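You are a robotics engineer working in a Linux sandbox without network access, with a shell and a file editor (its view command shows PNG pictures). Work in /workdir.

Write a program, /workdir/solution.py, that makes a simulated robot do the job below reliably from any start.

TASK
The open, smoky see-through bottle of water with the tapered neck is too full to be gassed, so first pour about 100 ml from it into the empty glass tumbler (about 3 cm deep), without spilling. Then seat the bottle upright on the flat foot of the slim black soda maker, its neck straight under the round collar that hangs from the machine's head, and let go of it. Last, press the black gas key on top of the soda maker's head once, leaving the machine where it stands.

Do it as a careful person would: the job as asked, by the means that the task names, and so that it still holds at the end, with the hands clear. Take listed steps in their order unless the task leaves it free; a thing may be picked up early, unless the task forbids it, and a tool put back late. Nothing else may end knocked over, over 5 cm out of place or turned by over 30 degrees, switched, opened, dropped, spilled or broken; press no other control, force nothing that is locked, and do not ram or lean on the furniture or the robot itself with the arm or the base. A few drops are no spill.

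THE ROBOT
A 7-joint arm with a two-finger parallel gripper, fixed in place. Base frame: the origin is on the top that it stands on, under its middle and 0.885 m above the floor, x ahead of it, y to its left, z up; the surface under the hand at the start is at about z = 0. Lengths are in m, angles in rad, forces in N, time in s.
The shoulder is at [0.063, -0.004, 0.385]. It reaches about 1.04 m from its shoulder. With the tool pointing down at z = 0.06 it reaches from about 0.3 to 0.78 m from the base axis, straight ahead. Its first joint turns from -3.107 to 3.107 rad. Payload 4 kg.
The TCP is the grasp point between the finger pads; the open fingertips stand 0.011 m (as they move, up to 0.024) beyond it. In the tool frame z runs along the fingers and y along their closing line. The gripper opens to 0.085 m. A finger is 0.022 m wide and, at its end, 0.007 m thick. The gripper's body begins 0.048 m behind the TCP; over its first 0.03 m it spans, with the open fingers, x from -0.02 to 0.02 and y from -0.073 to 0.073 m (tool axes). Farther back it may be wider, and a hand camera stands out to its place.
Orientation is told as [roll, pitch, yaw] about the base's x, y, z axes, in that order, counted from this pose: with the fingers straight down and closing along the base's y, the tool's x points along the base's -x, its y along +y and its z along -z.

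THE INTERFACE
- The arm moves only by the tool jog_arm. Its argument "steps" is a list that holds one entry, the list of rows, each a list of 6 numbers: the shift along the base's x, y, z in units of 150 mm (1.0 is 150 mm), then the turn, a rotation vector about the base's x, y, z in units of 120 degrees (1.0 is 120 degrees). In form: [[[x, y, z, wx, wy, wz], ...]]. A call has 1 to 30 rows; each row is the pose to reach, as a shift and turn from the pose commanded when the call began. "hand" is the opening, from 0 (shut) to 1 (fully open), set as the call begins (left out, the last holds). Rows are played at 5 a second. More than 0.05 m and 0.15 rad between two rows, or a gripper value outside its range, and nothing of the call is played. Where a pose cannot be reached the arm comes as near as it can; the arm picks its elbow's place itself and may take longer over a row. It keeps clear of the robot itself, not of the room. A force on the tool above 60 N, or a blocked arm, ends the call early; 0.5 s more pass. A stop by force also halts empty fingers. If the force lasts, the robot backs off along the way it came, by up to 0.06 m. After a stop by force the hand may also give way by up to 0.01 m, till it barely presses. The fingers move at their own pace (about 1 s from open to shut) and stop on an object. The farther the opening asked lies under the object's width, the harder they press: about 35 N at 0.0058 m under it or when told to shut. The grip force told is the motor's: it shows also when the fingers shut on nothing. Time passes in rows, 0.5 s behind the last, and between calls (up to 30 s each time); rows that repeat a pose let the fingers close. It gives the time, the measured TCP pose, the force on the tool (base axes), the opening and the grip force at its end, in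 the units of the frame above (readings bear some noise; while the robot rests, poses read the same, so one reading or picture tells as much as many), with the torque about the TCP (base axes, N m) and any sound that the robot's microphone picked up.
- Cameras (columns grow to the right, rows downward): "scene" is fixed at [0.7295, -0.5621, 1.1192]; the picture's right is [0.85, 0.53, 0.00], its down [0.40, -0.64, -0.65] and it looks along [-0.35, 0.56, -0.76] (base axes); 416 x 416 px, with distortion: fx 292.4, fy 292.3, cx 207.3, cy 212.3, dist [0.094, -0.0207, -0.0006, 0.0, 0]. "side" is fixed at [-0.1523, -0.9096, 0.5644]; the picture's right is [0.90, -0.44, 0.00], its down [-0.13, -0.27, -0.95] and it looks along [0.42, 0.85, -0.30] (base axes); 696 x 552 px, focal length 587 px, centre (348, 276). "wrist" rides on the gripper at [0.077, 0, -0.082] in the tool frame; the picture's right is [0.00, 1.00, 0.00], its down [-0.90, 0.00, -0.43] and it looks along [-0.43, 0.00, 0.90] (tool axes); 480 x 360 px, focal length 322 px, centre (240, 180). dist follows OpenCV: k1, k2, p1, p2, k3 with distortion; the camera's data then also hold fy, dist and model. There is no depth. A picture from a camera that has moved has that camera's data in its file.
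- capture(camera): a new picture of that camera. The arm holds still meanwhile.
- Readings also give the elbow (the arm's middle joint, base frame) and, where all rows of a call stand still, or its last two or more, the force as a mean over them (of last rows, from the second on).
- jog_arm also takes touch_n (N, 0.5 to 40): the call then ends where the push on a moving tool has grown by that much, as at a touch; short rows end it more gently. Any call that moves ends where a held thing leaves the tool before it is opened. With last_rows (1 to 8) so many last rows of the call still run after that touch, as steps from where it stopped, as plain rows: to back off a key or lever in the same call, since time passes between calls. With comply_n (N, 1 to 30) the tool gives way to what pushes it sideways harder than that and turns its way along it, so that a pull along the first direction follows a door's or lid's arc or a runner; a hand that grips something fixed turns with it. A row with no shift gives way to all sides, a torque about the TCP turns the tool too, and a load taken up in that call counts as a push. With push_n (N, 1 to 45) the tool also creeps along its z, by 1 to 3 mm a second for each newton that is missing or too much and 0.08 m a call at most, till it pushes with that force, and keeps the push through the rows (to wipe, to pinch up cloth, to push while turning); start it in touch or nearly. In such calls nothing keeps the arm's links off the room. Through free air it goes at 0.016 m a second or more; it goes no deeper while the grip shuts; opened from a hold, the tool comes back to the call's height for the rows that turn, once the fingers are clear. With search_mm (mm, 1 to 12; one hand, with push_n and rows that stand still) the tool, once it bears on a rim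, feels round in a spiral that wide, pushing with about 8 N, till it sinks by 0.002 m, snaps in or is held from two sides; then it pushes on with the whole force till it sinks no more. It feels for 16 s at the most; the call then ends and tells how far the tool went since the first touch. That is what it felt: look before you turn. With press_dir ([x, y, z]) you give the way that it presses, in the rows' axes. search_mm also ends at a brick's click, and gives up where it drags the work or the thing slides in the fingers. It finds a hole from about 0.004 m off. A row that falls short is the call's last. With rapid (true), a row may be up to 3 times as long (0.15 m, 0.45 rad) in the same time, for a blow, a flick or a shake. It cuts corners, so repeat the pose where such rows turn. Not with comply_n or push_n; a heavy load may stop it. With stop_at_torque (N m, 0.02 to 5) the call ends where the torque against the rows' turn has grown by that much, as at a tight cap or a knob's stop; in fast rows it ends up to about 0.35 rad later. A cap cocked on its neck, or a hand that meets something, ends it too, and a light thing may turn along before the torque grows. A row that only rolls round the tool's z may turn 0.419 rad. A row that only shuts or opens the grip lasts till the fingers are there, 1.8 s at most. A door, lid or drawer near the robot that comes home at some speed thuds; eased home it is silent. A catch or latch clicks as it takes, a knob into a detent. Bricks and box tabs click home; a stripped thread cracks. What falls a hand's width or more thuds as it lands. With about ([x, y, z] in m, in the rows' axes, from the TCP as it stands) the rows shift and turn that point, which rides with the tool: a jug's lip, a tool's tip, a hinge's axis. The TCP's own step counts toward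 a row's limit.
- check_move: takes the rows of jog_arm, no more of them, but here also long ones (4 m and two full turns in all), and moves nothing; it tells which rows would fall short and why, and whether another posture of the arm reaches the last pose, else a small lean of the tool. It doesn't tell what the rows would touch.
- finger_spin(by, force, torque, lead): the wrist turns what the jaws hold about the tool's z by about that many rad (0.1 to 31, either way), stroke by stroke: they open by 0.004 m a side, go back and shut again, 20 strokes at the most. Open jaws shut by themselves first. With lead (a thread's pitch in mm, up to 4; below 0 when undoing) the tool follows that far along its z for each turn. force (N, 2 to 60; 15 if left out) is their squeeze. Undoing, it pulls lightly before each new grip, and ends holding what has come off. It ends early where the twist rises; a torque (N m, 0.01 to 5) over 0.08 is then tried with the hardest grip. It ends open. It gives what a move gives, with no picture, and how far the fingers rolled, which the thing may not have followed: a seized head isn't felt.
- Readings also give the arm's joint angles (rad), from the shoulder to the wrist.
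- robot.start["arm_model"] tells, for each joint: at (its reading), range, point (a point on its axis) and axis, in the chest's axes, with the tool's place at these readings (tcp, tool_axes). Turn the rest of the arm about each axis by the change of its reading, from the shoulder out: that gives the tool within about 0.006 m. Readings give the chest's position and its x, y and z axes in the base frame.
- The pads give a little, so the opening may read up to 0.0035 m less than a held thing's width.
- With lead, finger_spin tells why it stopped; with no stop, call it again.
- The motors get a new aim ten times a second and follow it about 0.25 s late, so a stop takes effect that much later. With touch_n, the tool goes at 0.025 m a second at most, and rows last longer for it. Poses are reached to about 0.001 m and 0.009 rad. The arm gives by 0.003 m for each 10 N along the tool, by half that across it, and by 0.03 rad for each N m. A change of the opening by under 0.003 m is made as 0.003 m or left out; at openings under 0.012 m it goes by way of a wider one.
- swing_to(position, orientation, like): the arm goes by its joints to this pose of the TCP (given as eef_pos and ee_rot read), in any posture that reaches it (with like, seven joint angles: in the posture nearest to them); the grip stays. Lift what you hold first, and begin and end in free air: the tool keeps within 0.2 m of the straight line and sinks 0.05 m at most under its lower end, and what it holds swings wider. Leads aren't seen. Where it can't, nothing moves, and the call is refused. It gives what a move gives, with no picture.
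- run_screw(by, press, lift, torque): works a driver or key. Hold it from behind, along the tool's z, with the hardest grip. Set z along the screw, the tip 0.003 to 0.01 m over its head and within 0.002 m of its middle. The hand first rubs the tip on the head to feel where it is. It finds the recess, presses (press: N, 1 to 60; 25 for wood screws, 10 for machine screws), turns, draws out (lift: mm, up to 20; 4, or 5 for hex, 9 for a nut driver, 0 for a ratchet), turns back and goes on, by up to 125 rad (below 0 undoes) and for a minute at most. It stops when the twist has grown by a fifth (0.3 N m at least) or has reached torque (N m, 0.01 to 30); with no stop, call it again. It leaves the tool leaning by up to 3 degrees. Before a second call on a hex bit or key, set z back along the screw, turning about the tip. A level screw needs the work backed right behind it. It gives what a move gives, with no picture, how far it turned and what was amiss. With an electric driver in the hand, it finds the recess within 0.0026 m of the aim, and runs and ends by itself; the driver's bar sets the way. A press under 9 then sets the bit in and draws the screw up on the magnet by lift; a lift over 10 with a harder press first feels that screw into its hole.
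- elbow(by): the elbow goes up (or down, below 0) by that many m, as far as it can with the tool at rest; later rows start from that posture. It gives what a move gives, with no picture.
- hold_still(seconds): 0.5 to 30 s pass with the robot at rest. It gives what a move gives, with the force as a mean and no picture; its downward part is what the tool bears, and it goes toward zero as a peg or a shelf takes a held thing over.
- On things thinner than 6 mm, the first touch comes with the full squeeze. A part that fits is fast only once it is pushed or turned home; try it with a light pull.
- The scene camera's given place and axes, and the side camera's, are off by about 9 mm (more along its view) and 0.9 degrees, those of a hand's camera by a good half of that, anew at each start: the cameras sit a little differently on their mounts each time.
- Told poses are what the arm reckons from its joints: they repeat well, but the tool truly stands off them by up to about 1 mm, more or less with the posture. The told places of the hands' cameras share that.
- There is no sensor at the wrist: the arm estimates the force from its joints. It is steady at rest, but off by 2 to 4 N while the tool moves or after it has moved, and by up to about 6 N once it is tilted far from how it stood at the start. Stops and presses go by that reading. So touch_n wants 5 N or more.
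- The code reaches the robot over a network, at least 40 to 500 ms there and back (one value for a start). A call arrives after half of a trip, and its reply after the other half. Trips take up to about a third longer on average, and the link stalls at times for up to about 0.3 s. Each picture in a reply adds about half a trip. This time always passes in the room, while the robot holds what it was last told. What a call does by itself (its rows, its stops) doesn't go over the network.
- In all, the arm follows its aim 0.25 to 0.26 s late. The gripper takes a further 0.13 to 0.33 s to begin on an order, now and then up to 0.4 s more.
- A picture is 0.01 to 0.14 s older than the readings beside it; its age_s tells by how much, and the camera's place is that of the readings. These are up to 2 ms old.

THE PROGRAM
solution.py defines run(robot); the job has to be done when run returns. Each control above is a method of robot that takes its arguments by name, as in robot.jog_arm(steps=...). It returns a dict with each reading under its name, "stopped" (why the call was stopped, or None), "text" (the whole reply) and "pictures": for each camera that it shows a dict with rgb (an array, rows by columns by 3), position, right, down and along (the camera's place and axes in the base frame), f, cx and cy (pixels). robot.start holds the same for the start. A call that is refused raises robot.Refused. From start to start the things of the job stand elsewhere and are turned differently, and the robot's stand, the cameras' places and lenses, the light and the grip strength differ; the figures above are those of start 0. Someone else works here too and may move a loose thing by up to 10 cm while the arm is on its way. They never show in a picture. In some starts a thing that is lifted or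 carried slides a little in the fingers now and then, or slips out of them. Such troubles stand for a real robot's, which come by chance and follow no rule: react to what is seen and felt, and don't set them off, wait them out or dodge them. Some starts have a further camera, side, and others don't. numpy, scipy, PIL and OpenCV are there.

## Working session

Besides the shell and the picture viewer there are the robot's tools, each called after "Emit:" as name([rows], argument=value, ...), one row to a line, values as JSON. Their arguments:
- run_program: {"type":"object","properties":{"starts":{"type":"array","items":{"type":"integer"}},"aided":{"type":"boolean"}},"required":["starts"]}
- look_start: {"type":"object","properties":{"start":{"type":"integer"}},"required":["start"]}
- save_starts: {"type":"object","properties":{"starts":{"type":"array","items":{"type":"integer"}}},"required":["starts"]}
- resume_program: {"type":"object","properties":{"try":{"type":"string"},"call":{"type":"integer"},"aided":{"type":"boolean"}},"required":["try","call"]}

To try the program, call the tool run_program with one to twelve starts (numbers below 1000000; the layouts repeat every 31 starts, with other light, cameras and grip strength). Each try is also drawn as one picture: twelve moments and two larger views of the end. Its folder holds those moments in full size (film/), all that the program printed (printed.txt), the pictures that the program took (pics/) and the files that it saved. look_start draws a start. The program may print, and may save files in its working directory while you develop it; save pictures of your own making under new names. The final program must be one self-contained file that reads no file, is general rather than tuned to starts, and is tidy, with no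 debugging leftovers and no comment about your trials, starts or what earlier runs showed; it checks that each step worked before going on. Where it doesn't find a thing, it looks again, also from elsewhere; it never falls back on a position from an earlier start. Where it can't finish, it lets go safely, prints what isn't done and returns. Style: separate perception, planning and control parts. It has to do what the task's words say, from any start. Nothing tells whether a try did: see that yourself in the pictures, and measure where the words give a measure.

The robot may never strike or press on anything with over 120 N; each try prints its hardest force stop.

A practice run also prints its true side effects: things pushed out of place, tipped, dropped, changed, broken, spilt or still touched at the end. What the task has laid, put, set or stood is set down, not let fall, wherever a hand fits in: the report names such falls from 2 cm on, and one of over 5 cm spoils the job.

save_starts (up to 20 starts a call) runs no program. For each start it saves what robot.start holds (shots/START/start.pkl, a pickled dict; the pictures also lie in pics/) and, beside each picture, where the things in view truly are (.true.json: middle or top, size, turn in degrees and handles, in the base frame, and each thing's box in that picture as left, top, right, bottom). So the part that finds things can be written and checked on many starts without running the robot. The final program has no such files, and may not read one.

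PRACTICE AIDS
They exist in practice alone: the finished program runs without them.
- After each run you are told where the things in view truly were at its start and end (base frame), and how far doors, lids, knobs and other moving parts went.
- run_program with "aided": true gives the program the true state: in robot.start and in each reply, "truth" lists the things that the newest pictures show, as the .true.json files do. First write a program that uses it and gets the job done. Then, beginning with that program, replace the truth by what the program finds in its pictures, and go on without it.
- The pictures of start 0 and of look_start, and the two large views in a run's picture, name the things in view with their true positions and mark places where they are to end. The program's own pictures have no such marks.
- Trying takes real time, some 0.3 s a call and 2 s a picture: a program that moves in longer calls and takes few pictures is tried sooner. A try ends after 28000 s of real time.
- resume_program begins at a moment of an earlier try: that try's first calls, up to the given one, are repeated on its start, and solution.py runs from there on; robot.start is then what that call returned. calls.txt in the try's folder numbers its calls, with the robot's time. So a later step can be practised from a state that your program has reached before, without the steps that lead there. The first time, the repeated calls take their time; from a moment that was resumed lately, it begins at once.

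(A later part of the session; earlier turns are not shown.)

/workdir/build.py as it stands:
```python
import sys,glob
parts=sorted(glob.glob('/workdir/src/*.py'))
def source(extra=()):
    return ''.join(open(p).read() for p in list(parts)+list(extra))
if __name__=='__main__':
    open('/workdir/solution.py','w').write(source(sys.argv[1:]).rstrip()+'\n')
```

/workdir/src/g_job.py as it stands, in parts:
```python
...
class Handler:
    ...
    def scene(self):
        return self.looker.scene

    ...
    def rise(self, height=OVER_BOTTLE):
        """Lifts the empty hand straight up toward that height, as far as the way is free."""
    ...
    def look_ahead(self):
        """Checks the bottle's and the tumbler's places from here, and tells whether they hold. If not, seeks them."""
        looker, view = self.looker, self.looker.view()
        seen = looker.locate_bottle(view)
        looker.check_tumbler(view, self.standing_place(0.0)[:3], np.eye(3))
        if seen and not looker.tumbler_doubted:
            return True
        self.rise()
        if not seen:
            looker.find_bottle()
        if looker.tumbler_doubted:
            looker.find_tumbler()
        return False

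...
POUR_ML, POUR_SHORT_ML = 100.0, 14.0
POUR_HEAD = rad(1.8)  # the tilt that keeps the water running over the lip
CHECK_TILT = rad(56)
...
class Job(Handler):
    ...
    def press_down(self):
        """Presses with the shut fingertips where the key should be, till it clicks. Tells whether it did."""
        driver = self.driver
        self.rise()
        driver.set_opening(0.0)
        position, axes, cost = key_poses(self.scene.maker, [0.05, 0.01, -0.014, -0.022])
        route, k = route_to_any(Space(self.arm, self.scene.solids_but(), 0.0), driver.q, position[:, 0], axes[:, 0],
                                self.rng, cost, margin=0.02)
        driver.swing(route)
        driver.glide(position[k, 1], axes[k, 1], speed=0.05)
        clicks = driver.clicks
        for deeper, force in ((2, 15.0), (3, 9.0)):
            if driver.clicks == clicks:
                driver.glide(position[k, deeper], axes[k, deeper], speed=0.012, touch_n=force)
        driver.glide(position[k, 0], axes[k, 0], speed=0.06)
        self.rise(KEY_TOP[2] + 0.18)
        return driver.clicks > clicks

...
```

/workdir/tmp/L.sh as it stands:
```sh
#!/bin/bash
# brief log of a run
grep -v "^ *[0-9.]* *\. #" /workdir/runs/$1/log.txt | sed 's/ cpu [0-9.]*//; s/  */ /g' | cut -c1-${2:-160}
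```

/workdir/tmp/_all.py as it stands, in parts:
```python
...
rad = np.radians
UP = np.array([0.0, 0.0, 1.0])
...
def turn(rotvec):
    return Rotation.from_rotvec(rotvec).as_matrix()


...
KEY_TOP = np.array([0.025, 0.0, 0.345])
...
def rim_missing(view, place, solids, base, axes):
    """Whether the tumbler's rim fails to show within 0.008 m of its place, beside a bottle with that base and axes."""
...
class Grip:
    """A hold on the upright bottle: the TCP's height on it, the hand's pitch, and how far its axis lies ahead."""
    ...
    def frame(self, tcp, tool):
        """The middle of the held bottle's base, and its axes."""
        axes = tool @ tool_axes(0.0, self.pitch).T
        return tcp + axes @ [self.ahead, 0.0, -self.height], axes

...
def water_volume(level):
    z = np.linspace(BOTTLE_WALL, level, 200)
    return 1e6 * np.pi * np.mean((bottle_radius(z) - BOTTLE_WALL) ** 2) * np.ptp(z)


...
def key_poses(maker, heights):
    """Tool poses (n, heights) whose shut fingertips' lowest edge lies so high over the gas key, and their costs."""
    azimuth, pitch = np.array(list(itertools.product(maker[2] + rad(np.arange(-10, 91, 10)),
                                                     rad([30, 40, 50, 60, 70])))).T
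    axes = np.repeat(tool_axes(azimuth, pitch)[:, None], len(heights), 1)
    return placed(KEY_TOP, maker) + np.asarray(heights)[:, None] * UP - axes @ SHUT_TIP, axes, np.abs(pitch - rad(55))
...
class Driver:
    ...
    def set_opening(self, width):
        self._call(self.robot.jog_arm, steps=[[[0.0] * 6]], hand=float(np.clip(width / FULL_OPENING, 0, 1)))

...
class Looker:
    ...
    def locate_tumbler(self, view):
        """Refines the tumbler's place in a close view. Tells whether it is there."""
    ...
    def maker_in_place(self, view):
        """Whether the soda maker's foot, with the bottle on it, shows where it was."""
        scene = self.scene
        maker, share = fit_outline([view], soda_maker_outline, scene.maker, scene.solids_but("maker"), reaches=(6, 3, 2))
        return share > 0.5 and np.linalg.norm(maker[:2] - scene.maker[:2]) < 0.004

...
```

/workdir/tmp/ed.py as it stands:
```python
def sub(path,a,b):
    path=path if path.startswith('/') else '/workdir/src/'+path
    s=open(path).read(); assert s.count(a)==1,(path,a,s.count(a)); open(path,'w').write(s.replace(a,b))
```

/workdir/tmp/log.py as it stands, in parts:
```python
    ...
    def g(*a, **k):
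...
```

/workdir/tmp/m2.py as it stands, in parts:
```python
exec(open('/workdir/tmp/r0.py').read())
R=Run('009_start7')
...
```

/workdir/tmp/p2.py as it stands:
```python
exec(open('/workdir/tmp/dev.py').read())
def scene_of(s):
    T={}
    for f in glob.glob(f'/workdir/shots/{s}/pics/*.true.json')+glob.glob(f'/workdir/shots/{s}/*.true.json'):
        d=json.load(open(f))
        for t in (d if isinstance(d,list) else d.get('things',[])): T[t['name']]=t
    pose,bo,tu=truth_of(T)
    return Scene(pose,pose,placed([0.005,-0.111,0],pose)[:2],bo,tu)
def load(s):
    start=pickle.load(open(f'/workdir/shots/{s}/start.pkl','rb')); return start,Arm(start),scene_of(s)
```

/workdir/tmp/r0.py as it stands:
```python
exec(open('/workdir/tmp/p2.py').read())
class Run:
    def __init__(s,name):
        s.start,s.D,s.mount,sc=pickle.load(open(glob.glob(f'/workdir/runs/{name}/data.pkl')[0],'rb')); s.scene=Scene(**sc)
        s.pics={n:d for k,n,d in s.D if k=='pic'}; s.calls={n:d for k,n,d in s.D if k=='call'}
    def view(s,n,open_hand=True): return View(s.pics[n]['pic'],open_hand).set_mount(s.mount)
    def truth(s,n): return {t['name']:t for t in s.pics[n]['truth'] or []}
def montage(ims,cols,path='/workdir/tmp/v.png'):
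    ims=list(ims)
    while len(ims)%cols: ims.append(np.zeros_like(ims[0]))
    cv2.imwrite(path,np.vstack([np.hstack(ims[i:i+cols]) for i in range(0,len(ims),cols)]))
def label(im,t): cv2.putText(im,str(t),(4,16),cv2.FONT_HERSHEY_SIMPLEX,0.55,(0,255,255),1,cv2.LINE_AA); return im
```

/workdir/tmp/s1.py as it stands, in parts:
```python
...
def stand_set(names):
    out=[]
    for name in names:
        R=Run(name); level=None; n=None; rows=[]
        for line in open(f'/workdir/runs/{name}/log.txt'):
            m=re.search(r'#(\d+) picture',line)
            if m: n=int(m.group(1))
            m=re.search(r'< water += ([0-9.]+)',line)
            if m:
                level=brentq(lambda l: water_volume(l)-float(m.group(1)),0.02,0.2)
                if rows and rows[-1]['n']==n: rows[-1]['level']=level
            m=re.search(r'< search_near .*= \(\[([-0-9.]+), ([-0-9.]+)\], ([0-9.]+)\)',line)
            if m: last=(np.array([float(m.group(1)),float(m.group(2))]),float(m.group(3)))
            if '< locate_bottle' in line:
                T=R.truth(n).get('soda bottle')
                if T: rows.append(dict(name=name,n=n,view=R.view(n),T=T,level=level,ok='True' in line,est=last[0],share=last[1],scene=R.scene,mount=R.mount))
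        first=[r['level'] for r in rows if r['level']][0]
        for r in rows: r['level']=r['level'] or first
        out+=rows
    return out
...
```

Emit:
run_program(starts=[0,16], aided=true)

```text
start 0: the program ran to its end; ended at 257 s after 137 calls; force stops 0; side effects: none; picture: runs/010_start0/film.png
truly, at the start (base frame, m): soda bottle middle [0.334, -0.013, 0.111], turned -90.0 degrees; tumbler middle [0.215, -0.318, 0.046], turned 178.0 degrees; soda maker stand top [0.733, 0.151, 0.016], turned -45.0 degrees; soda maker gas key middle [0.751, 0.168, 0.34], slid to -0.0 (shut 0.0, open 0.004); ice maker ice key middle [0.421, 0.407, 0.416], slid to -0.0 (shut 0.0, open 0.004); ice maker lid middle [0.603, 0.295, 0.407], turned to -0.0 degrees (shut 0.0, open 100.0); coffee machine lid middle [0.168, 0.387, 0.346], turned to -0.0 degrees (shut 0.0, open 100.0)
truly, at the end (base frame, m): soda bottle middle [0.733, 0.153, 0.127], turned -152.0 degrees; tumbler middle [0.215, -0.318, 0.046], turned 178.0 degrees; soda maker stand top [0.733, 0.151, 0.016], turned -45.0 degrees; soda maker gas key middle [0.751, 0.168, 0.34], slid to -0.0 (shut 0.0, open 0.004); ice maker lid middle [0.603, 0.295, 0.407], turned to -0.0 degrees (shut 0.0, open 100.0); soda maker bottle collar middle [0.733, 0.151, 0.269], slid to 0.0 (shut 0.0, open 0.03); coffee canister lid middle [0.815, 0.076, 0.21], turned 135.0 degrees; soda maker middle [0.768, 0.18, 0.19], turned -45.0 degrees; ice maker ice key middle [0.421, 0.407, 0.416], slid to -0.0 (shut 0.0, open 0.004); coffee canister middle [0.815, 0.076, 0.1], turned 135.0 degrees; ice maker middle [0.548, 0.35, 0.205], turned 45.0 degrees
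truly, parts that move: soda maker gas key slides from 0 (shut) to 4 (open) mm: -0 at the start, -0 to 4 on the way, -0 at the end; ice maker ice key slides from 0 (shut) to 4 (open) mm: -0 at the start, -0 to -0 on the way, -0 at the end; ice maker lid turns from 0 (shut) to 100 (open) degrees: -0 at the start, -0 to -0 on the way, -0 at the end; coffee machine lid turns from 0 (shut) to 100 (open) degrees: -0 at the start, -0 to -0 on the way, -0 at the end; soda maker bottle collar slides from 0 (shut) to 30 (open) mm: 0 at the start, 0 to 0 on the way, 0 at the end

start 16: the program ran to its end; ended at 294 s after 132 calls; force stops 0; side effects: none; picture: runs/010_start16/film.png
truly, at the start (base frame, m): soda bottle middle [0.438, 0.359, 0.111], turned 105.0 degrees; tumbler middle [0.368, -0.035, 0.046], turned -164.0 degrees; soda maker stand top [0.312, 0.625, 0.016], turned 0.0 degrees
truly, at the end (base frame, m): soda bottle middle [0.31, 0.627, 0.127], turned 103.0 degrees; tumbler middle [0.368, -0.035, 0.046], turned -164.0 degrees; soda maker stand top [0.312, 0.625, 0.016], turned 0.0 degrees; ice maker lid middle [0.119, 0.635, 0.407], turned to -0.0 degrees (shut 0.0, open 100.0); soda maker bottle collar middle [0.312, 0.625, 0.269], slid to 0.0 (shut 0.0, open 0.03); coffee canister lid middle [0.422, 0.63, 0.21], turned 180.0 degrees; soda maker middle [0.316, 0.67, 0.19], turned 0.0 degrees
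truly, parts that move: ice maker lid turns from 0 (shut) to 100 (open) degrees: -0 at the start, -0 to -0 on the way, -0 at the end; soda maker bottle collar slides from 0 (shut) to 30 (open) mm: 0 at the start, 0 to 0 on the way, 0 at the end; soda maker gas key slides from 0 (shut) to 4 (open) mm: -0 at the start, -0 to -0 on the way, -0 at the end
```

```bash
cd /workdir; cat runs/010_start16/printed.txt runs/010_start0/printed.txt; tail -32 runs/010_start16/log.txt | cut -c1-220
```

```text
 256.3      > lower  
 259.5        . #116 rows 7 {'touch_n': 6.0} tcp [0.3108, 0.6221, 0.1323] F [-2.0, 0.1, -4.6] op 0.0751 STOP stopped in row 5: the force on the tool changed by as much as was asked; the commanded pos gf 40 
 261.1      . #117 rows 1 {'hand': 0.9529411764705882} tcp [0.3109, 0.6222, 0.1325] F [-0.6, -1.9, -1.4] op 0.0818  gf 0 
 264.8      . #118 rows 14  tcp [0.3196, 0.5086, 0.1158] F [-1.5, 1.9, 1.4] op 0.0818  gf 0 
 266.3      . #119 rows 1 {'hand': 1.0} tcp [0.3196, 0.5088, 0.1158] F [-1.6, 1.7, 1.7] op 0.0851  gf 0 
 266.3    > look_ahead  
 266.3      . #120 picture wrist  soda bottle [0.31, 0.627, 0.127]  tumbler [0.368, -0.035, 0.046] 
 266.3          < fit_outline bottle_outline [0.3104, 0.6399]  = ([0.3086, 0.6291], 0.7419) cpu 0.0
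 266.3        < search_near bottle_outline [0.3104, 0.6259] 0.0210  = ([0.3086, 0.6291], 0.7419) cpu 0.0
 266.3        < water_level   = 0.0945 cpu 0.0
 266.3      < locate_bottle    = True cpu 0.1
 266.3    < look_ahead  = True cpu 0.1
 266.3    . #121 picture wrist  soda bottle [0.31, 0.627, 0.127]  tumbler [0.368, -0.035, 0.046] 
 266.3      < fit_outline soda_maker_outline [0.3112, 0.6261, 1.5718] reaches=(6, 3, 2) = ([0.3119, 0.6259, 1.5766], 1.0000) cpu 0.0
 266.3    < maker_in_place    = True cpu 0.0
 266.3  > press_key  
 266.3    > press_down  
 266.3      > rise  
 270.1        . #122 rows 9  tcp [0.3196, 0.5091, 0.2505] F [-1.7, 1.5, -1.4] op 0.0851  gf 0 
 272.4      . #123 rows 1 {'hand': 0.0} tcp [0.3197, 0.5092, 0.25] F [-1.9, 1.6, -1.2] op 0.0000  gf 30 
 274.1      . #124 swing  tcp [0.3889, 0.5431, 0.2849] F [-1.9, 0.2, -2.3] op 0.0000  gf 30 
 275.6      . #125 swing  tcp [0.4211, 0.5732, 0.2863] F [-1.9, 1.1, 0.3] op 0.0000  gf 30 
 279.2      . #126 swing  tcp [0.4118, 0.6561, 0.41] F [2.1, 0.5, -3.1] op 0.0000  gf 31 
 280.8      . #127 swing  tcp [0.3658, 0.6534, 0.4123] F [-1.8, -0.6, 0.5] op 0.0000  gf 30 
 282.4      . #128 swing  tcp [0.3141, 0.6443, 0.4187] F [0.9, -0.7, -1.6] op 0.0000  gf 30 
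 284.6      . #129 rows 7  tcp [0.3162, 0.6441, 0.3774] F [-0.4, 0.0, 0.4] op 0.0000  gf 30 
 289.1      . #130 rows 16 {'touch_n': 15.0} tcp [0.3158, 0.6441, 0.3665] F [0.6, 0.1, 3.5] op 0.0000 STOP stopped in row 16: the force on the tool changed by as much as was asked; the commanded po gf 30 HEARD click
 291.3      . #131 rows 7  tcp [0.3142, 0.6444, 0.4177] F [0.8, -1.9, -2.0] op 0.0000  gf 31 
 291.3      > rise  0.5250 
 293.6        . #132 rows 7  tcp [0.3142, 0.6449, 0.5243] F [2.0, 0.5, -0.7] op 0.0000  gf 30 
 293.6    < press_down  = True cpu 0.3
 293.6  scene Scene(station=array([0.3123, 0.6263, 1.5714]), maker=array([0.3112, 0.6261, 1.5718]), canister=array([0.4213, 0.6308]), bottle=array([0.3086, 0.6291]), tumbler=array([ 0.3679, -0.036 ]))
```

View /workdir/runs/010_start16/film.png

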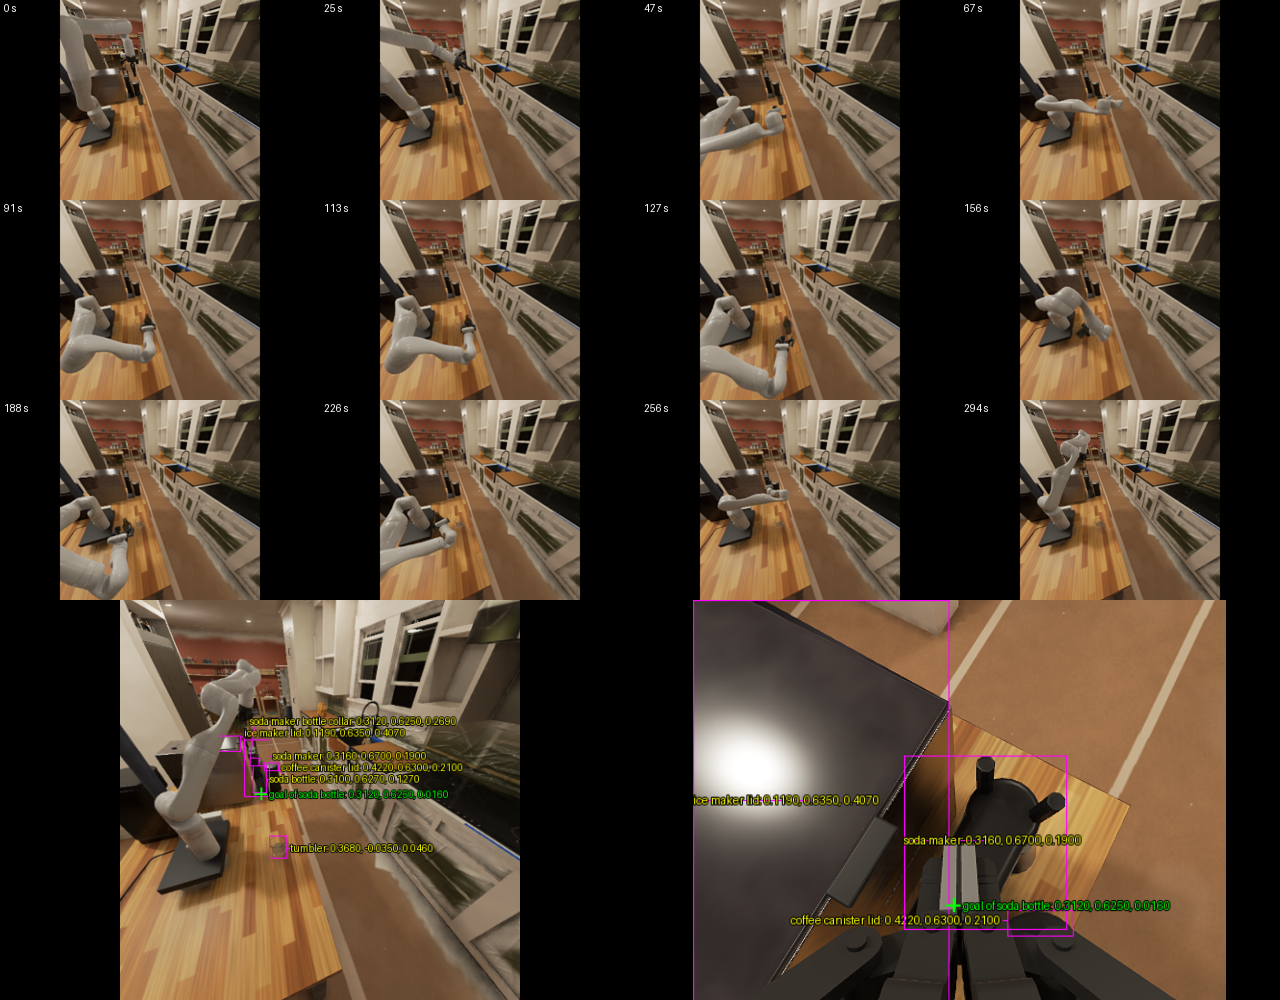

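```bash
cd /workdir && tail -14 runs/010_start0/log.txt | cut -c1-220; tmp/L.sh 010_start0 150 | grep -v "fit_outline\|search_near\|rim_missing.*False\|look_ahead\|held_shift\|check_grip.*False\|locate_bottle = True" 
```

```text
 236.1        . #127 rows 9  tcp [0.658, 0.0642, 0.2506] F [-0.7, -1.9, -2.1] op 0.0852  gf 0 
 238.4      . #128 rows 1 {'hand': 0.0} tcp [0.658, 0.0641, 0.2503] F [-0.7, -1.9, -2.0] op 0.0000  gf 25 
 239.8      . #129 swing  tcp [0.725, -0.0049, 0.1958] F [-0.6, 0.5, 0.1] op 0.0000  gf 26 
 242.4      . #130 swing  tcp [0.8227, -0.0895, 0.2236] F [0.1, -0.9, -0.9] op 0.0000  gf 25 
 244.8      . #131 swing  tcp [0.808, 0.0242, 0.3265] F [0.1, 0.6, -0.3] op 0.0000  gf 26 
 246.0      . #132 swing  tcp [0.7861, 0.0896, 0.3708] F [-0.4, -0.6, 0.1] op 0.0000  gf 25 
 247.4      . #133 swing  tcp [0.7484, 0.1688, 0.4198] F [-0.4, -0.1, -2.0] op 0.0000  gf 26 
 249.4      . #134 rows 7  tcp [0.7492, 0.1678, 0.3791] F [-0.4, -0.8, 0.8] op 0.0000  gf 25 
 253.1      . #135 rows 16 {'touch_n': 15.0} tcp [0.7486, 0.1678, 0.3659] F [-2.7, -3.1, 12.8] op 0.0000  gf 25 HEARD click
 255.3      . #136 rows 8  tcp [0.7486, 0.1693, 0.409] F [0.8, -0.7, -0.5] op 0.0000  gf 26 
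 255.3      > rise  0.5250 
 257.1        . #137 rows 6  tcp [0.7489, 0.1691, 0.4898] F [-0.8, -0.8, -0.8] op 0.0000  gf 25 
 257.1    < press_down  = True cpu 0.3
 257.1  scene Scene(station=array([0.7345, 0.1522, 0.793 ]), maker=array([0.7334, 0.1537, 0.7912]), canister=array([0.8145, 0.0783]), bottle=array([0.7315, 0.1548]), tumbler=array([ 0.2132, -0.3169]))
 0.0 > find 
 0.0 > find_all 
 0.0 > survey 
 26.2 > calibrate 
 26.2 < calibrate_mount None = [-0.0035, -0.0007, 0.0004, 0.0038, -0.0023, 0.0038]
 26.2 < find_station = [0.7345, 0.1522, 0.793]
 26.2 > find_bottle 
 26.2 > _search bottle bottle_candidates close_view locate_bottle 
 26.2 < bottle_candidates = ([0.332, -0.016])
 26.2 > look_at bottle bottle_outline [0.332, -0.016] 0.1100 <(24,)> (42, 52) (0.3300, 0.3800) 
 36.9 < look_at = 
 36.9 < water_level = 0.1175
 36.9 < water_level = 0.1175
 36.9 > find_tumbler 
 36.9 > _search tumbler tumbler_candidates close_view locate_tumbler 
 36.9 < tumbler_candidates = ([0.216, -0.316])
 36.9 > look_at tumbler tumbler_outline [0.216, -0.316] 0.0800 <(24,)> (55, 68) (0.3000, 0.3600) 
 40.3 < look_at = 
 40.3 < locate_tumbler = True
 40.3 > pour 
 40.3 > line_up pour_goals longest=0.1000
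 40.3 < plan Goals(480, 4.0) = Carry([0.334, -0.0119, 0.015, 1.8326]->[0.2132, -0.4369, 0.015, 0.2618] cost 20.6)
 40.3 < plan Goals(400, 5.1) = Carry([0.334, -0.0119, 0.015, 1.6581]->[0.1673, -0.4278, 0.015, -0.1131] cost 12.6)
 40.3 > face_bottle Carry([0.334, -0.0119, 0.015, 1.6581]->[0.1673, -0.4278, 0.015, -0.1131] cost 12.6) 
 40.3 > come_before [-1.3192, 1.4782, -0.6859, 1.4393, 0.0197, 1.4294, 2.4222] 
 40.3 > rise 
 52.5 < water_level = 0.1178
 57.2 < water_level = 0.1175
 57.2 < face_bottle = True
 57.2 > carry Carry([0.3335, -0.0123, 0.015, 1.6581]->[0.1673, -0.4278, 0.015, -0.1131] cost 12.6) 
 57.2 > grasp Grip(0.1000 18.0 0.0030) 1.6581 
 58.5 < water_level = 0.1175
 64.0 < find_held 0.1000 0.1175 = ([0.0003, 0.0001, 0.0002, -0.0073, -0.0014], 0.7725)
 67.2 < find_held 0.1000 0.1175 = ([0.0003, 0.0005, 0.0, -0.0117, -0.0005], 0.8280)
 70.9 < find_held 0.1000 0.1175 = ([0.0004, 0.0004, 0.0002, -0.0172, 0.0016], 0.8458)
 74.3 < find_held 0.1000 0.1175 = ([-0.0002, 0.0005, -0.0, -0.0133, 0.0031], 0.7552)
 77.9 < find_held 0.1000 0.1175 = ([-0.0008, 0.0008, -0.0004, -0.008, -0.0016], 0.7536)
 77.9 > set_down 
 77.9 > lower 
 86.0 < water_level = 0.1175
 86.0 < plan Goals(480, 3.9) = Carry([0.1674, -0.4262, 0.015, 0.0873]->[0.1975, -0.4359, 0.015, 0.1309] cost 8.2)
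 86.0 > face_bottle Carry([0.1674, -0.4262, 0.015, 0.0873]->[0.1975, -0.4359, 0.015, 0.1309] cost 8.2) 
 86.0 > come_before [-2.2414, 1.4607, -0.1595, 1.2382, 2.4005, -1.55, -0.4263] 
 86.0 > rise 
 105.0 < water_level = 0.1175
 109.8 < water_level = 0.1175
 109.8 < face_bottle = True
 109.8 < line_up = Carry([0.1679, -0.4261, 0.015, 0.0873]->[0.1975, -0.4359, 0.015, 0.1309] cost 8.2)
 109.8 > carry Carry([0.1679, -0.4261, 0.015, 0.0873]->[0.1975, -0.4359, 0.015, 0.1309] cost 8.2) 0.0080 
 109.8 > grasp Grip(0.0830 13.0 0.0030) 0.0873 
 111.3 < water_level = 0.1175
 116.6 < find_held 0.0830 0.1175 = ([-0.0022, -0.0, -0.0141, 0.0061, 0.0081], 0.6942)
 116.6 ! check_grip Setback the bottle slid in the fingers
 116.6 ! carry Setback the bottle slid in the fingers
 116.6 > set_down 
 116.6 > lower 
 123.2 < water_level = 0.1175
 123.2 > line_up pour_goals longest=0.1000
 123.2 < plan Goals(480, 3.8) = Carry(here [0.1672, -0.4249, 0.015, 0.085]->[0.1821, -0.4328, 0.015, -0.0] cost 7.3)
 123.2 > face_bottle Carry(here [0.1672, -0.4249, 0.015, 0.085]->[0.1821, -0.4328, 0.015, -0.0] cost 7.3) 
 123.2 < face_bottle = True
 123.2 < line_up = Carry(here [0.1672, -0.4249, 0.015, 0.085]->[0.1821, -0.4328, 0.015, -0.0] cost 7.3)
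 123.2 > carry Carry(here [0.1672, -0.4249, 0.015, 0.085]->[0.1821, -0.4328, 0.015, -0.0] cost 7.3) 0.0080 
 123.2 > grasp Grip(0.0830 13.0 0.0030) 0.0850 
 126.3 < water_level = 0.1175
 131.6 < find_held 0.0830 0.1175 = ([0.0016, 0.0002, 0.0003, -0.023, -0.0005], 0.6892)
 133.8 < find_held 0.0830 0.1175 = ([0.0009, 0.0006, -0.0007, -0.0084, 0.0015], 0.6031)
 133.8 > pour_out [0.1821, -0.4328, 0.015, -0.0] 1.4700 
 133.8 > tilt [0.1821, -0.4328, 0.015, -0.0] 0.9774 
 138.6 < find_held 0.0830 None = ([0.0011, -0.0006, 0.0002, -0.0085, -0.0039], 0.4484)
 138.6 > tilt [0.1821, -0.4328, 0.015, -0.0] 1.3129 spin=0.3000
 141.6 > tilt [0.1821, -0.4328, 0.015, -0.0] 1.4577 spin=0.0600
 146.2 > tilt [0.1821, -0.4328, 0.015, -0.0] 1.4700 spin=0.0300
 152.9 > tilt [0.1821, -0.4328, 0.015, -0.0] 0.9774 
 155.3 < find_held 0.0830 None = ([0.0005, -0.0005, 0.0002, -0.0061, -0.0004], 0.4460)
 155.3 > tilt [0.1821, -0.4328, 0.015, -0.0] 0.0000 
 160.2 > set_down 
 160.2 > lower 
 167.6 < water_level = 0.0943
 167.6 < water_level = 0.0943
 167.6 > seat 
 167.6 > rise 
 170.5 > find_maker 
 170.5 > look_at maker soda_maker_outline [0.7345, 0.1522, 0.793] 0.1300 [0.793, 0.8803, 0.9675, 1.0548, 1.1421, 1.2293] (40, 46, 52) (0.3800, 0.4400,
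 175.5 < look_at = 
 175.5 > line_up seat_goals 
 175.5 < plan Goals(40, 7.4) = Carry([0.1835, -0.431, 0.015, 0.1745]->[0.6525, 0.0719, 0.015, 0.8785] cost 14.6)
 175.5 > face_bottle Carry([0.1835, -0.431, 0.015, 0.1745]->[0.6525, 0.0719, 0.015, 0.8785] cost 14.6) 
 175.5 > come_before [-2.1653, 1.3913, -0.1619, 1.2124, 2.4409, -1.5435, -0.4913] 
 175.5 > rise 
 182.6 < water_level = 0.0945
 188.0 < water_level = 0.0945
 188.0 < face_bottle = True
 188.0 < line_up = Carry([0.1827, -0.4311, 0.015, 0.1745]->[0.6525, 0.0719, 0.015, 0.8785] cost 14.6)
 188.0 > carry Carry([0.1827, -0.4311, 0.015, 0.1745]->[0.6525, 0.0719, 0.015, 0.8785] cost 14.6) 
 188.0 > grasp Grip(0.1000 18.0 0.0070) 0.1745 
 189.4 < water_level = 0.0945
 195.1 < find_held 0.1000 0.0945 = ([0.0009, 0.0009, 0.0, -0.0191, -0.0014], 0.8201)
 198.9 < find_held 0.1000 0.0945 = ([0.0011, 0.0005, 0.0003, -0.0205, -0.0009], 0.8507)
 202.7 < find_held 0.1000 0.0945 = ([0.0011, 0.0004, 0.0, -0.0209, -0.0004], 0.7946)
 206.7 < find_held 0.1000 0.0945 = ([0.0011, 0.0003, -0.0002, -0.0185, -0.0013], 0.7965)
 210.9 < find_held 0.1000 0.0945 = ([0.0002, 0.0006, 0.001, 0.0052, 0.0011], 0.8582)
 210.9 > slide_in 0.8785 
 213.2 < find_held 0.1000 0.0945 = ([0.0011, 0.0005, 0.0003, -0.0236, -0.0027], 0.8741)
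 216.8 < find_held 0.1000 0.0945 = ([0.0003, 0.0004, 0.0013, 0.0043, 0.0024], 0.8200)
 220.3 < find_held 0.1000 0.0945 = ([0.0007, 0.0004, 0.0016, 0.0077, -0.001], 0.7957)
 224.9 < find_held 0.1000 0.0945 = ([-0.0001, 0.001, -0.0003, -0.0093, 0.0001], 0.7586)
 224.9 > set_down 
 224.9 > lower 
 233.1 < find_standing [0.7324, 0.154] 0.0945 = ([0.7315, 0.1548], 0.5775)
 233.1 < water_level = 0.0945
 233.1 < maker_in_place = True
 233.1 > press_key 
 233.1 > press_down 
 233.1 > rise 
 255.3 > rise 0.5250 
 257.1 < press_down = True
 257.1 scene Scene(station=array([0.7345, 0.1522, 0.793 ]), maker=array([0.7334, 0.1537, 0.7912]), canister=array([0.8145, 0.0783]), bottle=array([0.7
```

```bash
cd /workdir && python - <<'E'
exec(open('/workdir/tmp/ed.py').read())
sub('g_job.py','''        self.rise()
        driver.set_opening(0.0)
        position, axes, cost = key_poses(self.scene.maker, [0.05, 0.01, -0.014, -0.022])''','''        self.rise(KEY_TOP[2] + 0.08)
        driver.set_opening(0.0)
        position, axes, cost = key_poses(self.scene.maker, [0.05, 0.01, -0.015, -0.024])''')
sub('g_job.py','((2, 15.0), (3, 9.0))','((2, 26.0), (3, 12.0))')
sub('g_job.py','POUR_HEAD = rad(1.8)','POUR_HEAD = rad(2.05)')
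E
cat > tmp/B.py <<'E'
"""brief summary of runs: events and perception errors against the truth"""
exec(open('/workdir/tmp/r0.py').read())
import re,os
for pat in sys.argv[1:]:
  for d in sorted(glob.glob('/workdir/runs/'+pat)):
    name=os.path.basename(d); R=Run(name); L=open(d+'/log.txt').read().split('\n')
    print('==',name,open(d+'/printed.txt').read().strip()[:300],'end %s'%L[-2][:7])
    n=None; errs=[]; lv=[]; grasps=0; minsc=[]; est=None; swings=0
    for line in L:
        m=re.search(r'#(\d+) picture',line)
        if m: n=int(m.group(1))
        swings+=' swing ' in line
        m=re.search(r'< (search_near bottle_outline|find_standing).*= \(\[ *([-0-9.]+), ([-0-9.]+)\], ([-0-9.]+)\)',line)
        if m: est=np.array([float(m.group(2)),float(m.group(3))]); how=m.group(1)[0]+m.group(4)[:4]
        if '< locate_bottle' in line:
            T=R.truth(n).get('soda bottle')
            if 'False' in line: print('  ',line[:7],'#%d bottle NOT located'%n,how,T and T['centre'])
            elif T:
                e=np.linalg.norm(est-T['centre'][:2])*1000; errs.append(e)
                if e>3.2: print('  ',line[:7],'#%d bottle err %.1f'%(n,e),how)
        m=re.search(r'< water_level += ([0-9.]+)',line)
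        if m and (not lv or abs(lv[-1]-float(m.group(1)))>0.002): lv.append(float(m.group(1)))
        m=re.search(r'< find_held ([0-9.]+) (\S+) += \(\[(.*)\], ([-0-9.]+)\)',line)
        if m:
            s=np.array(eval(m.group(3))); minsc.append(float(m.group(4))); p=R.pics[n]; g=Grip(**p['grip']); T=R.truth(n).get('soda bottle'); note=''
            if T:
                base,axes=g.frame(p['tcp'],p['axes']); ax=turn([-s[4],s[3],0]); c=s[:3]+g.height*(UP-ax[:,2])+0.111*ax[:,2]
                e=(c-(np.array(T['centre'])-base)@axes)*1000; dt=np.degrees(np.arccos(min(1,(axes@ax[:,2])[2])))-T['tilt']
                if np.abs(e).max()>3 or abs(dt)>3: note='ERR %s %.0fdeg'%(np.round(e,1),dt)
            if note or (np.abs(s[[0,2,3]])>[0.0025,0.0025,0.052]).any(): print('  ',line[:7],'#%d shift'%n,np.round(s[[0,2]]*1000,1),'%.1fdeg'%np.degrees(s[3]),m.group(4)[:4],note)
        grasps+='> grasp' in line
        if re.search(r'! (check_grip|grasp|look_at|_search|survey|move|tilt|line_up|find_maker)|rim_missing.*True|maker_in_place.*False|locate_tumbler.*False|Traceback|> (seat|press_key|pour_out)',line) or ('STOP' in line and "'touch_n': 6.0" not in line) or ('HEARD' in line): print('  ',re.sub(' +',' ',line)[:190])
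        if '> survey' in line and float(line[:7])>1: print('  ',line[:7],'survey again')
    T={}
    for k in sorted(R.pics): T.update(R.truth(k))
    fin=''
    if 'soda maker stand' in T: fin='seat off %.1f maker err %.1f'%(1000*np.linalg.norm(np.subtract(T['soda bottle']['centre'][:2],T['soda maker stand']['top'][:2])),1000*np.linalg.norm(R.scene.maker[:2]-T['soda maker stand']['top'][:2]))
    print('   levels',lv,'poured',[round(water_volume(lv[0])-water_volume(l)) for l in lv[1:]],'grasps',grasps,'swings',swings,'bottle err max %.1f'%max(errs or [0]),'held min %.2f'%min(minsc or [0]),fin)
E
python tmp/B.py '010*'; python build.py tmp/log.py
```

```text
== 010_start0  end  257.1 
    116.6 ! check_grip Setback the bottle slid in the fingers
    133.8 > pour_out [0.1821, -0.4328, 0.015, -0.0] 1.4700 
    167.6 > seat 
    233.1 > press_key 
    253.1 . #135 rows 16 {'touch_n': 15.0} tcp [0.7486, 0.1678, 0.3659] F [-2.7, -3.1, 12.8] op 0.0000 gf 25 HEARD click
   levels [0.1175, 0.0943] poured [94] grasps 4 swings 29 bottle err max 2.3 held min 0.00 seat off 2.0 maker err 2.7
== 010_start16  end  293.6 
    146.4 > pour_out [0.2639, -0.096, 0.015, 1.5708] 1.4706 
    184.8 > seat 
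    266.3 > press_key 
    289.1 . #130 rows 16 {'touch_n': 15.0} tcp [0.3158, 0.6441, 0.3665] F [0.6, 0.1, 3.5] op 0.0000 STOP stopped in row 16: the force on the tool changed by as much as was asked; the commanded 
   levels [0.1178, 0.0945] poured [95] grasps 4 swings 24 bottle err max 2.5 held min 0.00 seat off 2.8 maker err 1.4
```

Emit:
run_program(starts=[9,8,2,3,5,1], aided=true)

```text
start 9: the program ran to its end; ended at 238 s after 114 calls; force stops 0; side effects: none; picture: runs/011_start9/film.png
truly, at the start (base frame, m): soda bottle middle [0.51, 0.037, 0.111], turned -93.0 degrees; tumbler middle [0.181, 0.257, 0.046], turned -143.0 degrees; soda maker stand top [0.775, 0.038, 0.016], turned -90.0 degrees; soda maker gas key middle [0.8, 0.038, 0.34], slid to -0.0 (shut 0.0, open 0.004); coffee machine lid middle [0.542, 0.604, 0.346], turned to -0.0 degrees (shut 0.0, open 100.0); ice maker ice key middle [0.735, 0.44, 0.416], slid to -0.0 (shut 0.0, open 0.004)
truly, at the end (base frame, m): tumbler middle [0.181, 0.257, 0.046], turned -143.0 degrees; ice maker lid middle [0.785, 0.232, 0.407], turned to -0.0 degrees (shut 0.0, open 100.0); coffee canister lid middle [0.78, -0.072, 0.21], turned 90.0 degrees; soda maker middle [0.82, 0.035, 0.19], turned -90.0 degrees; ice maker ice key middle [0.735, 0.44, 0.416], slid to -0.0 (shut 0.0, open 0.004)
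truly, parts that move: soda maker gas key slides from 0 (shut) to 4 (open) mm: -0 at the start, -0 to 4 on the way, -0 at the end; coffee machine lid turns from 0 (shut) to 100 (open) degrees: -0 at the start, -0 to -0 on the way, -0 at the end; ice maker ice key slides from 0 (shut) to 4 (open) mm: -0 at the start, -0 to -0 on the way, -0 at the end; ice maker lid turns from 0 (shut) to 100 (open) degrees: -0 at the start, -0 to -0 on the way, -0 at the end; soda maker bottle collar slides from 0 (shut) to 30 (open) mm: 0 at the start, 0 to 0 on the way, 0 at the end

start 8: the program ran to its end; ended at 262 s after 119 calls; force stops 0; side effects: none; picture: runs/011_start8/film.png
truly, at the start (base frame, m): soda bottle middle [0.504, 0.387, 0.111], turned 55.0 degrees; tumbler middle [0.02, 0.372, 0.046], turned 95.0 degrees; soda maker stand top [0.521, 0.575, 0.016], turned -45.0 degrees; soda maker gas key middle [0.539, 0.593, 0.34], slid to -0.0 (shut 0.0, open 0.004)
truly, at the end (base frame, m): tumbler middle [0.02, 0.372, 0.046], turned 95.0 degrees; ice maker lid middle [0.391, 0.719, 0.407], turned to -0.0 degrees (shut 0.0, open 100.0); coffee canister lid middle [0.602, 0.501, 0.21], turned 135.0 degrees; soda maker middle [0.555, 0.604, 0.19], turned -45.0 degrees; ice maker ice key middle [0.209, 0.831, 0.416], slid to -0.0 (shut 0.0, open 0.004)
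truly, parts that move: soda maker gas key slides from 0 (shut) to 4 (open) mm: -0 at the start, -0 to 4 on the way, -0 at the end; ice maker lid turns from 0 (shut) to 100 (open) degrees: -0 at the start, -0 to -0 on the way, -0 at the end; soda maker bottle collar slides from 0 (shut) to 30 (open) mm: 0 at the start, 0 to 0 on the way, 0 at the end; ice maker ice key slides from 0 (shut) to 4 (open) mm: -0 at the start, -0 to -0 on the way, -0 at the end

start 2: the program ran to its end; ended at 272 s after 134 calls; force stops 0; side effects: none; picture: runs/011_start2/film.png
truly, at the start (base frame, m): soda bottle middle [0.229, 0.429, 0.111], turned 1.0 degrees; tumbler middle [0.36, -0.029, 0.046], turned -174.0 degrees; soda maker stand top [0.312, 0.625, 0.016], turned 0.0 degrees; soda maker gas key middle [0.312, 0.65, 0.34], slid to -0.0 (shut 0.0, open 0.004)
truly, at the end (base frame, m): soda bottle middle [0.313, 0.631, 0.127], turned -34.0 degrees; soda maker gas key middle [0.312, 0.65, 0.34], slid to -0.0 (shut 0.0, open 0.004); ice maker lid middle [0.119, 0.635, 0.407], turned to -0.0 degrees (shut 0.0, open 100.0); soda maker bottle collar middle [0.312, 0.625, 0.269], slid to 0.0 (shut 0.0, open 0.03); coffee canister lid middle [0.422, 0.63, 0.21], turned 180.0 degrees; soda maker middle [0.316, 0.67, 0.19], turned 0.0 degrees; ice maker ice key middle [-0.09, 0.585, 0.416], slid to -0.0 (shut 0.0, open 0.004); coffee canister middle [0.422, 0.63, 0.1], turned 180.0 degrees
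truly, parts that move: soda maker gas key slides from 0 (shut) to 4 (open) mm: -0 at the start, -0 to 4 on the way, -0 at the end; ice maker lid turns from 0 (shut) to 100 (open) degrees: -0 at the start, -0 to -0 on the way, -0 at the end; soda maker bottle collar slides from 0 (shut) to 30 (open) mm: 0 at the start, 0 to 0 on the way, 0 at the end; ice maker ice key slides from 0 (shut) to 4 (open) mm: -0 at the start, -0 to -0 on the way, -0 at the end

start 3: the program ran to its end; ended at 188 s after 94 calls; force stops 0; side effects: none; picture: runs/011_start3/film.png
truly, at the start (base frame, m): soda bottle middle [0.218, 0.429, 0.111], turned -72.0 degrees; tumbler middle [0.14, 0.276, 0.046], turned -116.0 degrees; soda maker stand top [0.486, 0.54, 0.016], turned -45.0 degrees; soda maker gas key middle [0.503, 0.557, 0.34], slid to -0.0 (shut 0.0, open 0.004); coffee machine lid middle [-0.079, 0.776, 0.346], turned to -0.0 degrees (shut 0.0, open 100.0)
truly, at the end (base frame, m): soda bottle middle [0.487, 0.543, 0.127], turned -143.0 degrees; tumbler middle [0.14, 0.276, 0.046], turned -116.0 degrees; soda maker stand top [0.486, 0.54, 0.016], turned -45.0 degrees; soda maker gas key middle [0.503, 0.557, 0.34], slid to -0.0 (shut 0.0, open 0.004); ice maker lid middle [0.356, 0.684, 0.407], turned to -0.0 degrees (shut 0.0, open 100.0); soda maker bottle collar middle [0.486, 0.54, 0.269], slid to 0.0 (shut 0.0, open 0.03); coffee canister lid middle [0.567, 0.465, 0.21], turned 135.0 degrees; soda maker middle [0.52, 0.569, 0.19], turned -45.0 degrees; ice maker ice key middle [0.173, 0.795, 0.416], slid to -0.0 (shut 0.0, open 0.004)
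truly, parts that move: soda maker gas key slides from 0 (shut) to 4 (open) mm: -0 at the start, -0 to 4 on the way, -0 at the end; coffee machine lid turns from 0 (shut) to 100 (open) degrees: -0 at the start, -0 to -0 on the way, -0 at the end; ice maker lid turns from 0 (shut) to 100 (open) degrees: -0 at the start, -0 to -0 on the way, -0 at the end; soda maker bottle collar slides from 0 (shut) to 30 (open) mm: 0 at the start, 0 to 0 on the way, 0 at the end; ice maker ice key slides from 0 (shut) to 4 (open) mm: -0 at the start, -0 to -0 on the way, -0 at the end

start 5: the program ran to its end; ended at 276 s after 123 calls; force stops 0; side effects: none; picture: runs/011_start5/film.png
truly, at the start (base frame, m): soda bottle middle [0.516, -0.02, 0.111], turned -29.0 degrees; tumbler middle [0.272, 0.287, 0.046], turned -51.0 degrees; soda maker stand top [0.775, 0.038, 0.016], turned -90.0 degrees; soda maker gas key middle [0.8, 0.038, 0.34], slid to -0.0 (shut 0.0, open 0.004)
truly, at the end (base frame, m): soda bottle middle [0.778, 0.039, 0.127], turned -40.0 degrees; tumbler middle [0.272, 0.287, 0.046], turned -51.0 degrees; soda maker stand top [0.775, 0.038, 0.016], turned -90.0 degrees; soda maker gas key middle [0.8, 0.038, 0.34], slid to -0.0 (shut 0.0, open 0.004); ice maker lid middle [0.785, 0.232, 0.407], turned to -0.0 degrees (shut 0.0, open 100.0); soda maker bottle collar middle [0.775, 0.038, 0.269], slid to 0.0 (shut 0.0, open 0.03); coffee canister lid middle [0.78, -0.072, 0.21], turned 90.0 degrees; soda maker middle [0.82, 0.035, 0.19], turned -90.0 degrees; coffee canister middle [0.78, -0.072, 0.1], turned 90.0 degrees
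truly, parts that move: soda maker gas key slides from 0 (shut) to 4 (open) mm: -0 at the start, -0 to 4 on the way, -0 at the end; coffee machine lid turns from 0 (shut) to 100 (open) degrees: -0 at the start, -0 to -0 on the way, -0 at the end; ice maker lid turns from 0 (shut) to 100 (open) degrees: -0 at the start, -0 to -0 on the way, -0 at the end; soda maker bottle collar slides from 0 (shut) to 30 (open) mm: 0 at the start, 0 to 0 on the way, 0 at the end

start 1: the program ran to its end; ended at 403 s after 184 calls; force stops 0; side effects: none; picture: runs/011_start1/film.png
truly, at the start (base frame, m): soda bottle middle [0.494, 0.035, 0.111], turned 130.0 degrees; tumbler middle [0.215, -0.351, 0.046], turned 51.0 degrees; soda maker stand top [0.733, 0.151, 0.016], turned -45.0 degrees; soda maker gas key middle [0.751, 0.168, 0.34], slid to -0.0 (shut 0.0, open 0.004); ice maker ice key middle [0.421, 0.407, 0.416], slid to -0.0 (shut 0.0, open 0.004); coffee machine lid middle [0.168, 0.387, 0.346], turned to -0.0 degrees (shut 0.0, open 100.0); ice maker lid middle [0.603, 0.295, 0.407], turned to -0.0 degrees (shut 0.0, open 100.0); coffee machine middle [0.172, 0.391, 0.167], turned 135.0 degrees; ice maker middle [0.548, 0.35, 0.205], turned 45.0 degrees; coffee jug middle [0.215, 0.434, 0.106], turned 45.0 degrees; ice maker plug middle [0.238, 0.182, 0.09], turned 135.0 degrees
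truly, at the end (base frame, m): tumbler middle [0.215, -0.351, 0.046], turned 51.0 degrees; soda maker gas key middle [0.751, 0.168, 0.34], slid to -0.0 (shut 0.0, open 0.004); ice maker lid middle [0.603, 0.295, 0.407], turned to -0.0 degrees (shut 0.0, open 100.0); coffee canister lid middle [0.815, 0.076, 0.21], turned 135.0 degrees; soda maker middle [0.768, 0.18, 0.19], turned -45.0 degrees; ice maker ice key middle [0.421, 0.407, 0.416], slid to -0.0 (shut 0.0, open 0.004)
truly, parts that move: soda maker gas key slides from 0 (shut) to 4 (open) mm: -0 at the start, -0 to 4 on the way, -0 at the end; ice maker ice key slides from 0 (shut) to 4 (open) mm: -0 at the start, -0 to -0 on the way, -0 at the end; coffee machine lid turns from 0 (shut) to 100 (open) degrees: -0 at the start, -0 to -0 on the way, -0 at the end; ice maker lid turns from 0 (shut) to 100 (open) degrees: -0 at the start, -0 to -0 on the way, -0 at the end; soda maker bottle collar slides from 0 (shut) to 30 (open) mm: 0 at the start, 0 to 0 on the way, 0 at the end
```

```bash
cd /workdir; sed -i 's/< find_held (\[0-9.\]+)/< find_held +([0-9.]+)/; s/< (search_near bottle_outline|find_standing)/< (search_near bottle_outline|find_standing)/' tmp/B.py; grep -m2 find_held runs/011_start1/log.txt; python tmp/B.py '011*'
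```

```text
  79.1            < find_held  0.1000 0.1185  = ([0.0009, 0.0002, 0.0009, -0.0091, 0.001], 0.7886) cpu 0.6
  83.2            < find_held  0.1000 0.1185  = ([0.0079, 0.0001, -0.015, 0.1155, 0.0001], 0.7020) cpu 0.5
== 011_start1  end  402.4 
     83.2  #37 shift [  7.9 -15. ] 6.6deg 0.70 ERR [-4.2  0.2  1.9] 6deg
    83.2 ! check_grip Setback the bottle slid in the fingers
    138.9  #64 shift [ -0.8 -15.5] -0.6deg 0.80 
    166.0  #79 shift [ -1.6 -15.2] 0.6deg 0.72 
    166.0 ! check_grip Setback the bottle slid in the fingers
    213.3  #102 shift [ -0.8 -16.3] -1.3deg 0.70 
    249.1 > pour_out [0.1828, -0.4669, 0.015, -0.0] 1.4718 
    288.4 > seat 
    374.8 > press_key 
    397.6 . #182 rows 17 {'touch_n': 26.0} tcp [0.7505, 0.1668, 0.3671] F [0.7, -3.3, 15.6] op 0.0000 gf 13 HEARD click
   levels [0.119, 0.0915] poured [112] grasps 8 swings 24 bottle err max 2.6 held min 0.40 seat off 4.2 maker err 2.0
== 011_start2  end  271.5 
     72.2  #34 shift [2.6 1. ] -2.3deg 0.80 
     81.3  #40 shift [-1.5 -1.5] -3.3deg 0.83 
     87.0  #44 shift [-0.5 -5.4] -4.5deg 0.74 
    87.0 ! check_grip Setback the bottle slid in the fingers
    131.8 > pour_out [0.4549, -0.1037, 0.015, 1.1781] 1.4762 
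    137.1  #69 shift [-0.5  4.8] 2.0deg 0.33 ERR [0.2 0.6 5.2] 1deg
    155.0  #75 shift [ 0.2 12.2] -2.1deg 0.34 ERR [-0.9 -0.2 17.8] -1deg
    161.9 . #77 rows 5 {'touch_n': 8.0} tcp [0.4538, -0.1067, 0.0833] F [-1.0, -1.3, -0.7] op 0.0737 STOP stopped in row 3: the force on the tool changed by as much as was asked; the commanded 
    168.4 > seat 
    218.3  #108 shift [ 1.1 -6.2] -1.9deg 0.83 
    244.6 > press_key 
    267.0 . #132 rows 17 {'touch_n': 26.0} tcp [0.3138, 0.6424, 0.3656] F [-1.0, -6.3, 17.2] op 0.0000 gf 15 HEARD click
   levels [0.1168, 0.0895] poured [111] grasps 3 swings 29 bottle err max 2.0 held min 0.33 seat off 6.1 maker err 0.9
== 011_start3  end  188.3 
    62.9 > pour_out [0.2251, 0.3592, 0.015, 2.618] 1.4731 
    92.1 . #44 rows 4 {'touch_n': 8.0} tcp [0.2266, 0.358, 0.0912] F [-0.1, -1.0, -1.6] op 0.0727 STOP stopped in row 4: the force on the tool changed by as much as was asked; the commanded pos
    98.0 > seat 
    161.8 > press_key 
    184.0 . #92 rows 17 {'touch_n': 26.0} tcp [0.5006, 0.5512, 0.3663] F [-1.9, -4.2, 16.7] op 0.0000 gf 20 HEARD click
   levels [0.1168, 0.0963] poured [83] grasps 2 swings 22 bottle err max 1.3 held min 0.56 seat off 3.2 maker err 0.6
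== 011_start5  end  275.6 
    127.0 > pour_out [0.2407, 0.1706, 0.015, 2.618] 1.4731 
    165.2 > seat 
    207.6  #92 shift [  5.7 -16.1] -0.9deg 0.83 
    248.8 > press_key 
    271.0 . #121 rows 17 {'touch_n': 26.0} tcp [0.795, 0.0359, 0.3658] F [-2.7, -3.6, 16.0] op 0.0000 gf 32 HEARD click
   levels [0.1165, 0.0895] poured [110] grasps 3 swings 25 bottle err max 2.2 held min 0.52 seat off 3.2 maker err 2.5
== 011_start8  end  261.7 
     74.1  #34 shift [-1.3  2.6] -0.9deg 0.75 
    110.6 > pour_out [0.1231, 0.3108, 0.015, 3.1416] 1.4712 
    149.1 > seat 
    233.0  #108 bottle err 3.4 f0.44
    233.0 > press_key 
    256.8 . #117 rows 17 {'touch_n': 26.0} tcp [0.5348, 0.587, 0.3662] F [-2.6, -2.9, 13.3] op 0.0000 gf 16 HEARD click
   levels [0.1198, 0.0918] poured [114] grasps 3 swings 28 bottle err max 3.4 held min 0.64 seat off 1.4 maker err 1.3
== 011_start9  end  238.0 
     75.4  #35 shift [ -3.6 -15.4] -1.2deg 0.81 
    102.8 > pour_out [0.2125, 0.1405, 0.015, 2.618] 1.4743 
    139.1 > seat 
    213.0 > press_key 
    233.6 . #112 rows 17 {'touch_n': 26.0} tcp [0.7937, 0.0378, 0.3659] F [-8.9, 2.8, 11.9] op 0.0000 gf 17 HEARD click
   levels [0.117, 0.091] poured [106] grasps 3 swings 23 bottle err max 1.5 held min 0.59 seat off 3.2 maker err 1.6
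```

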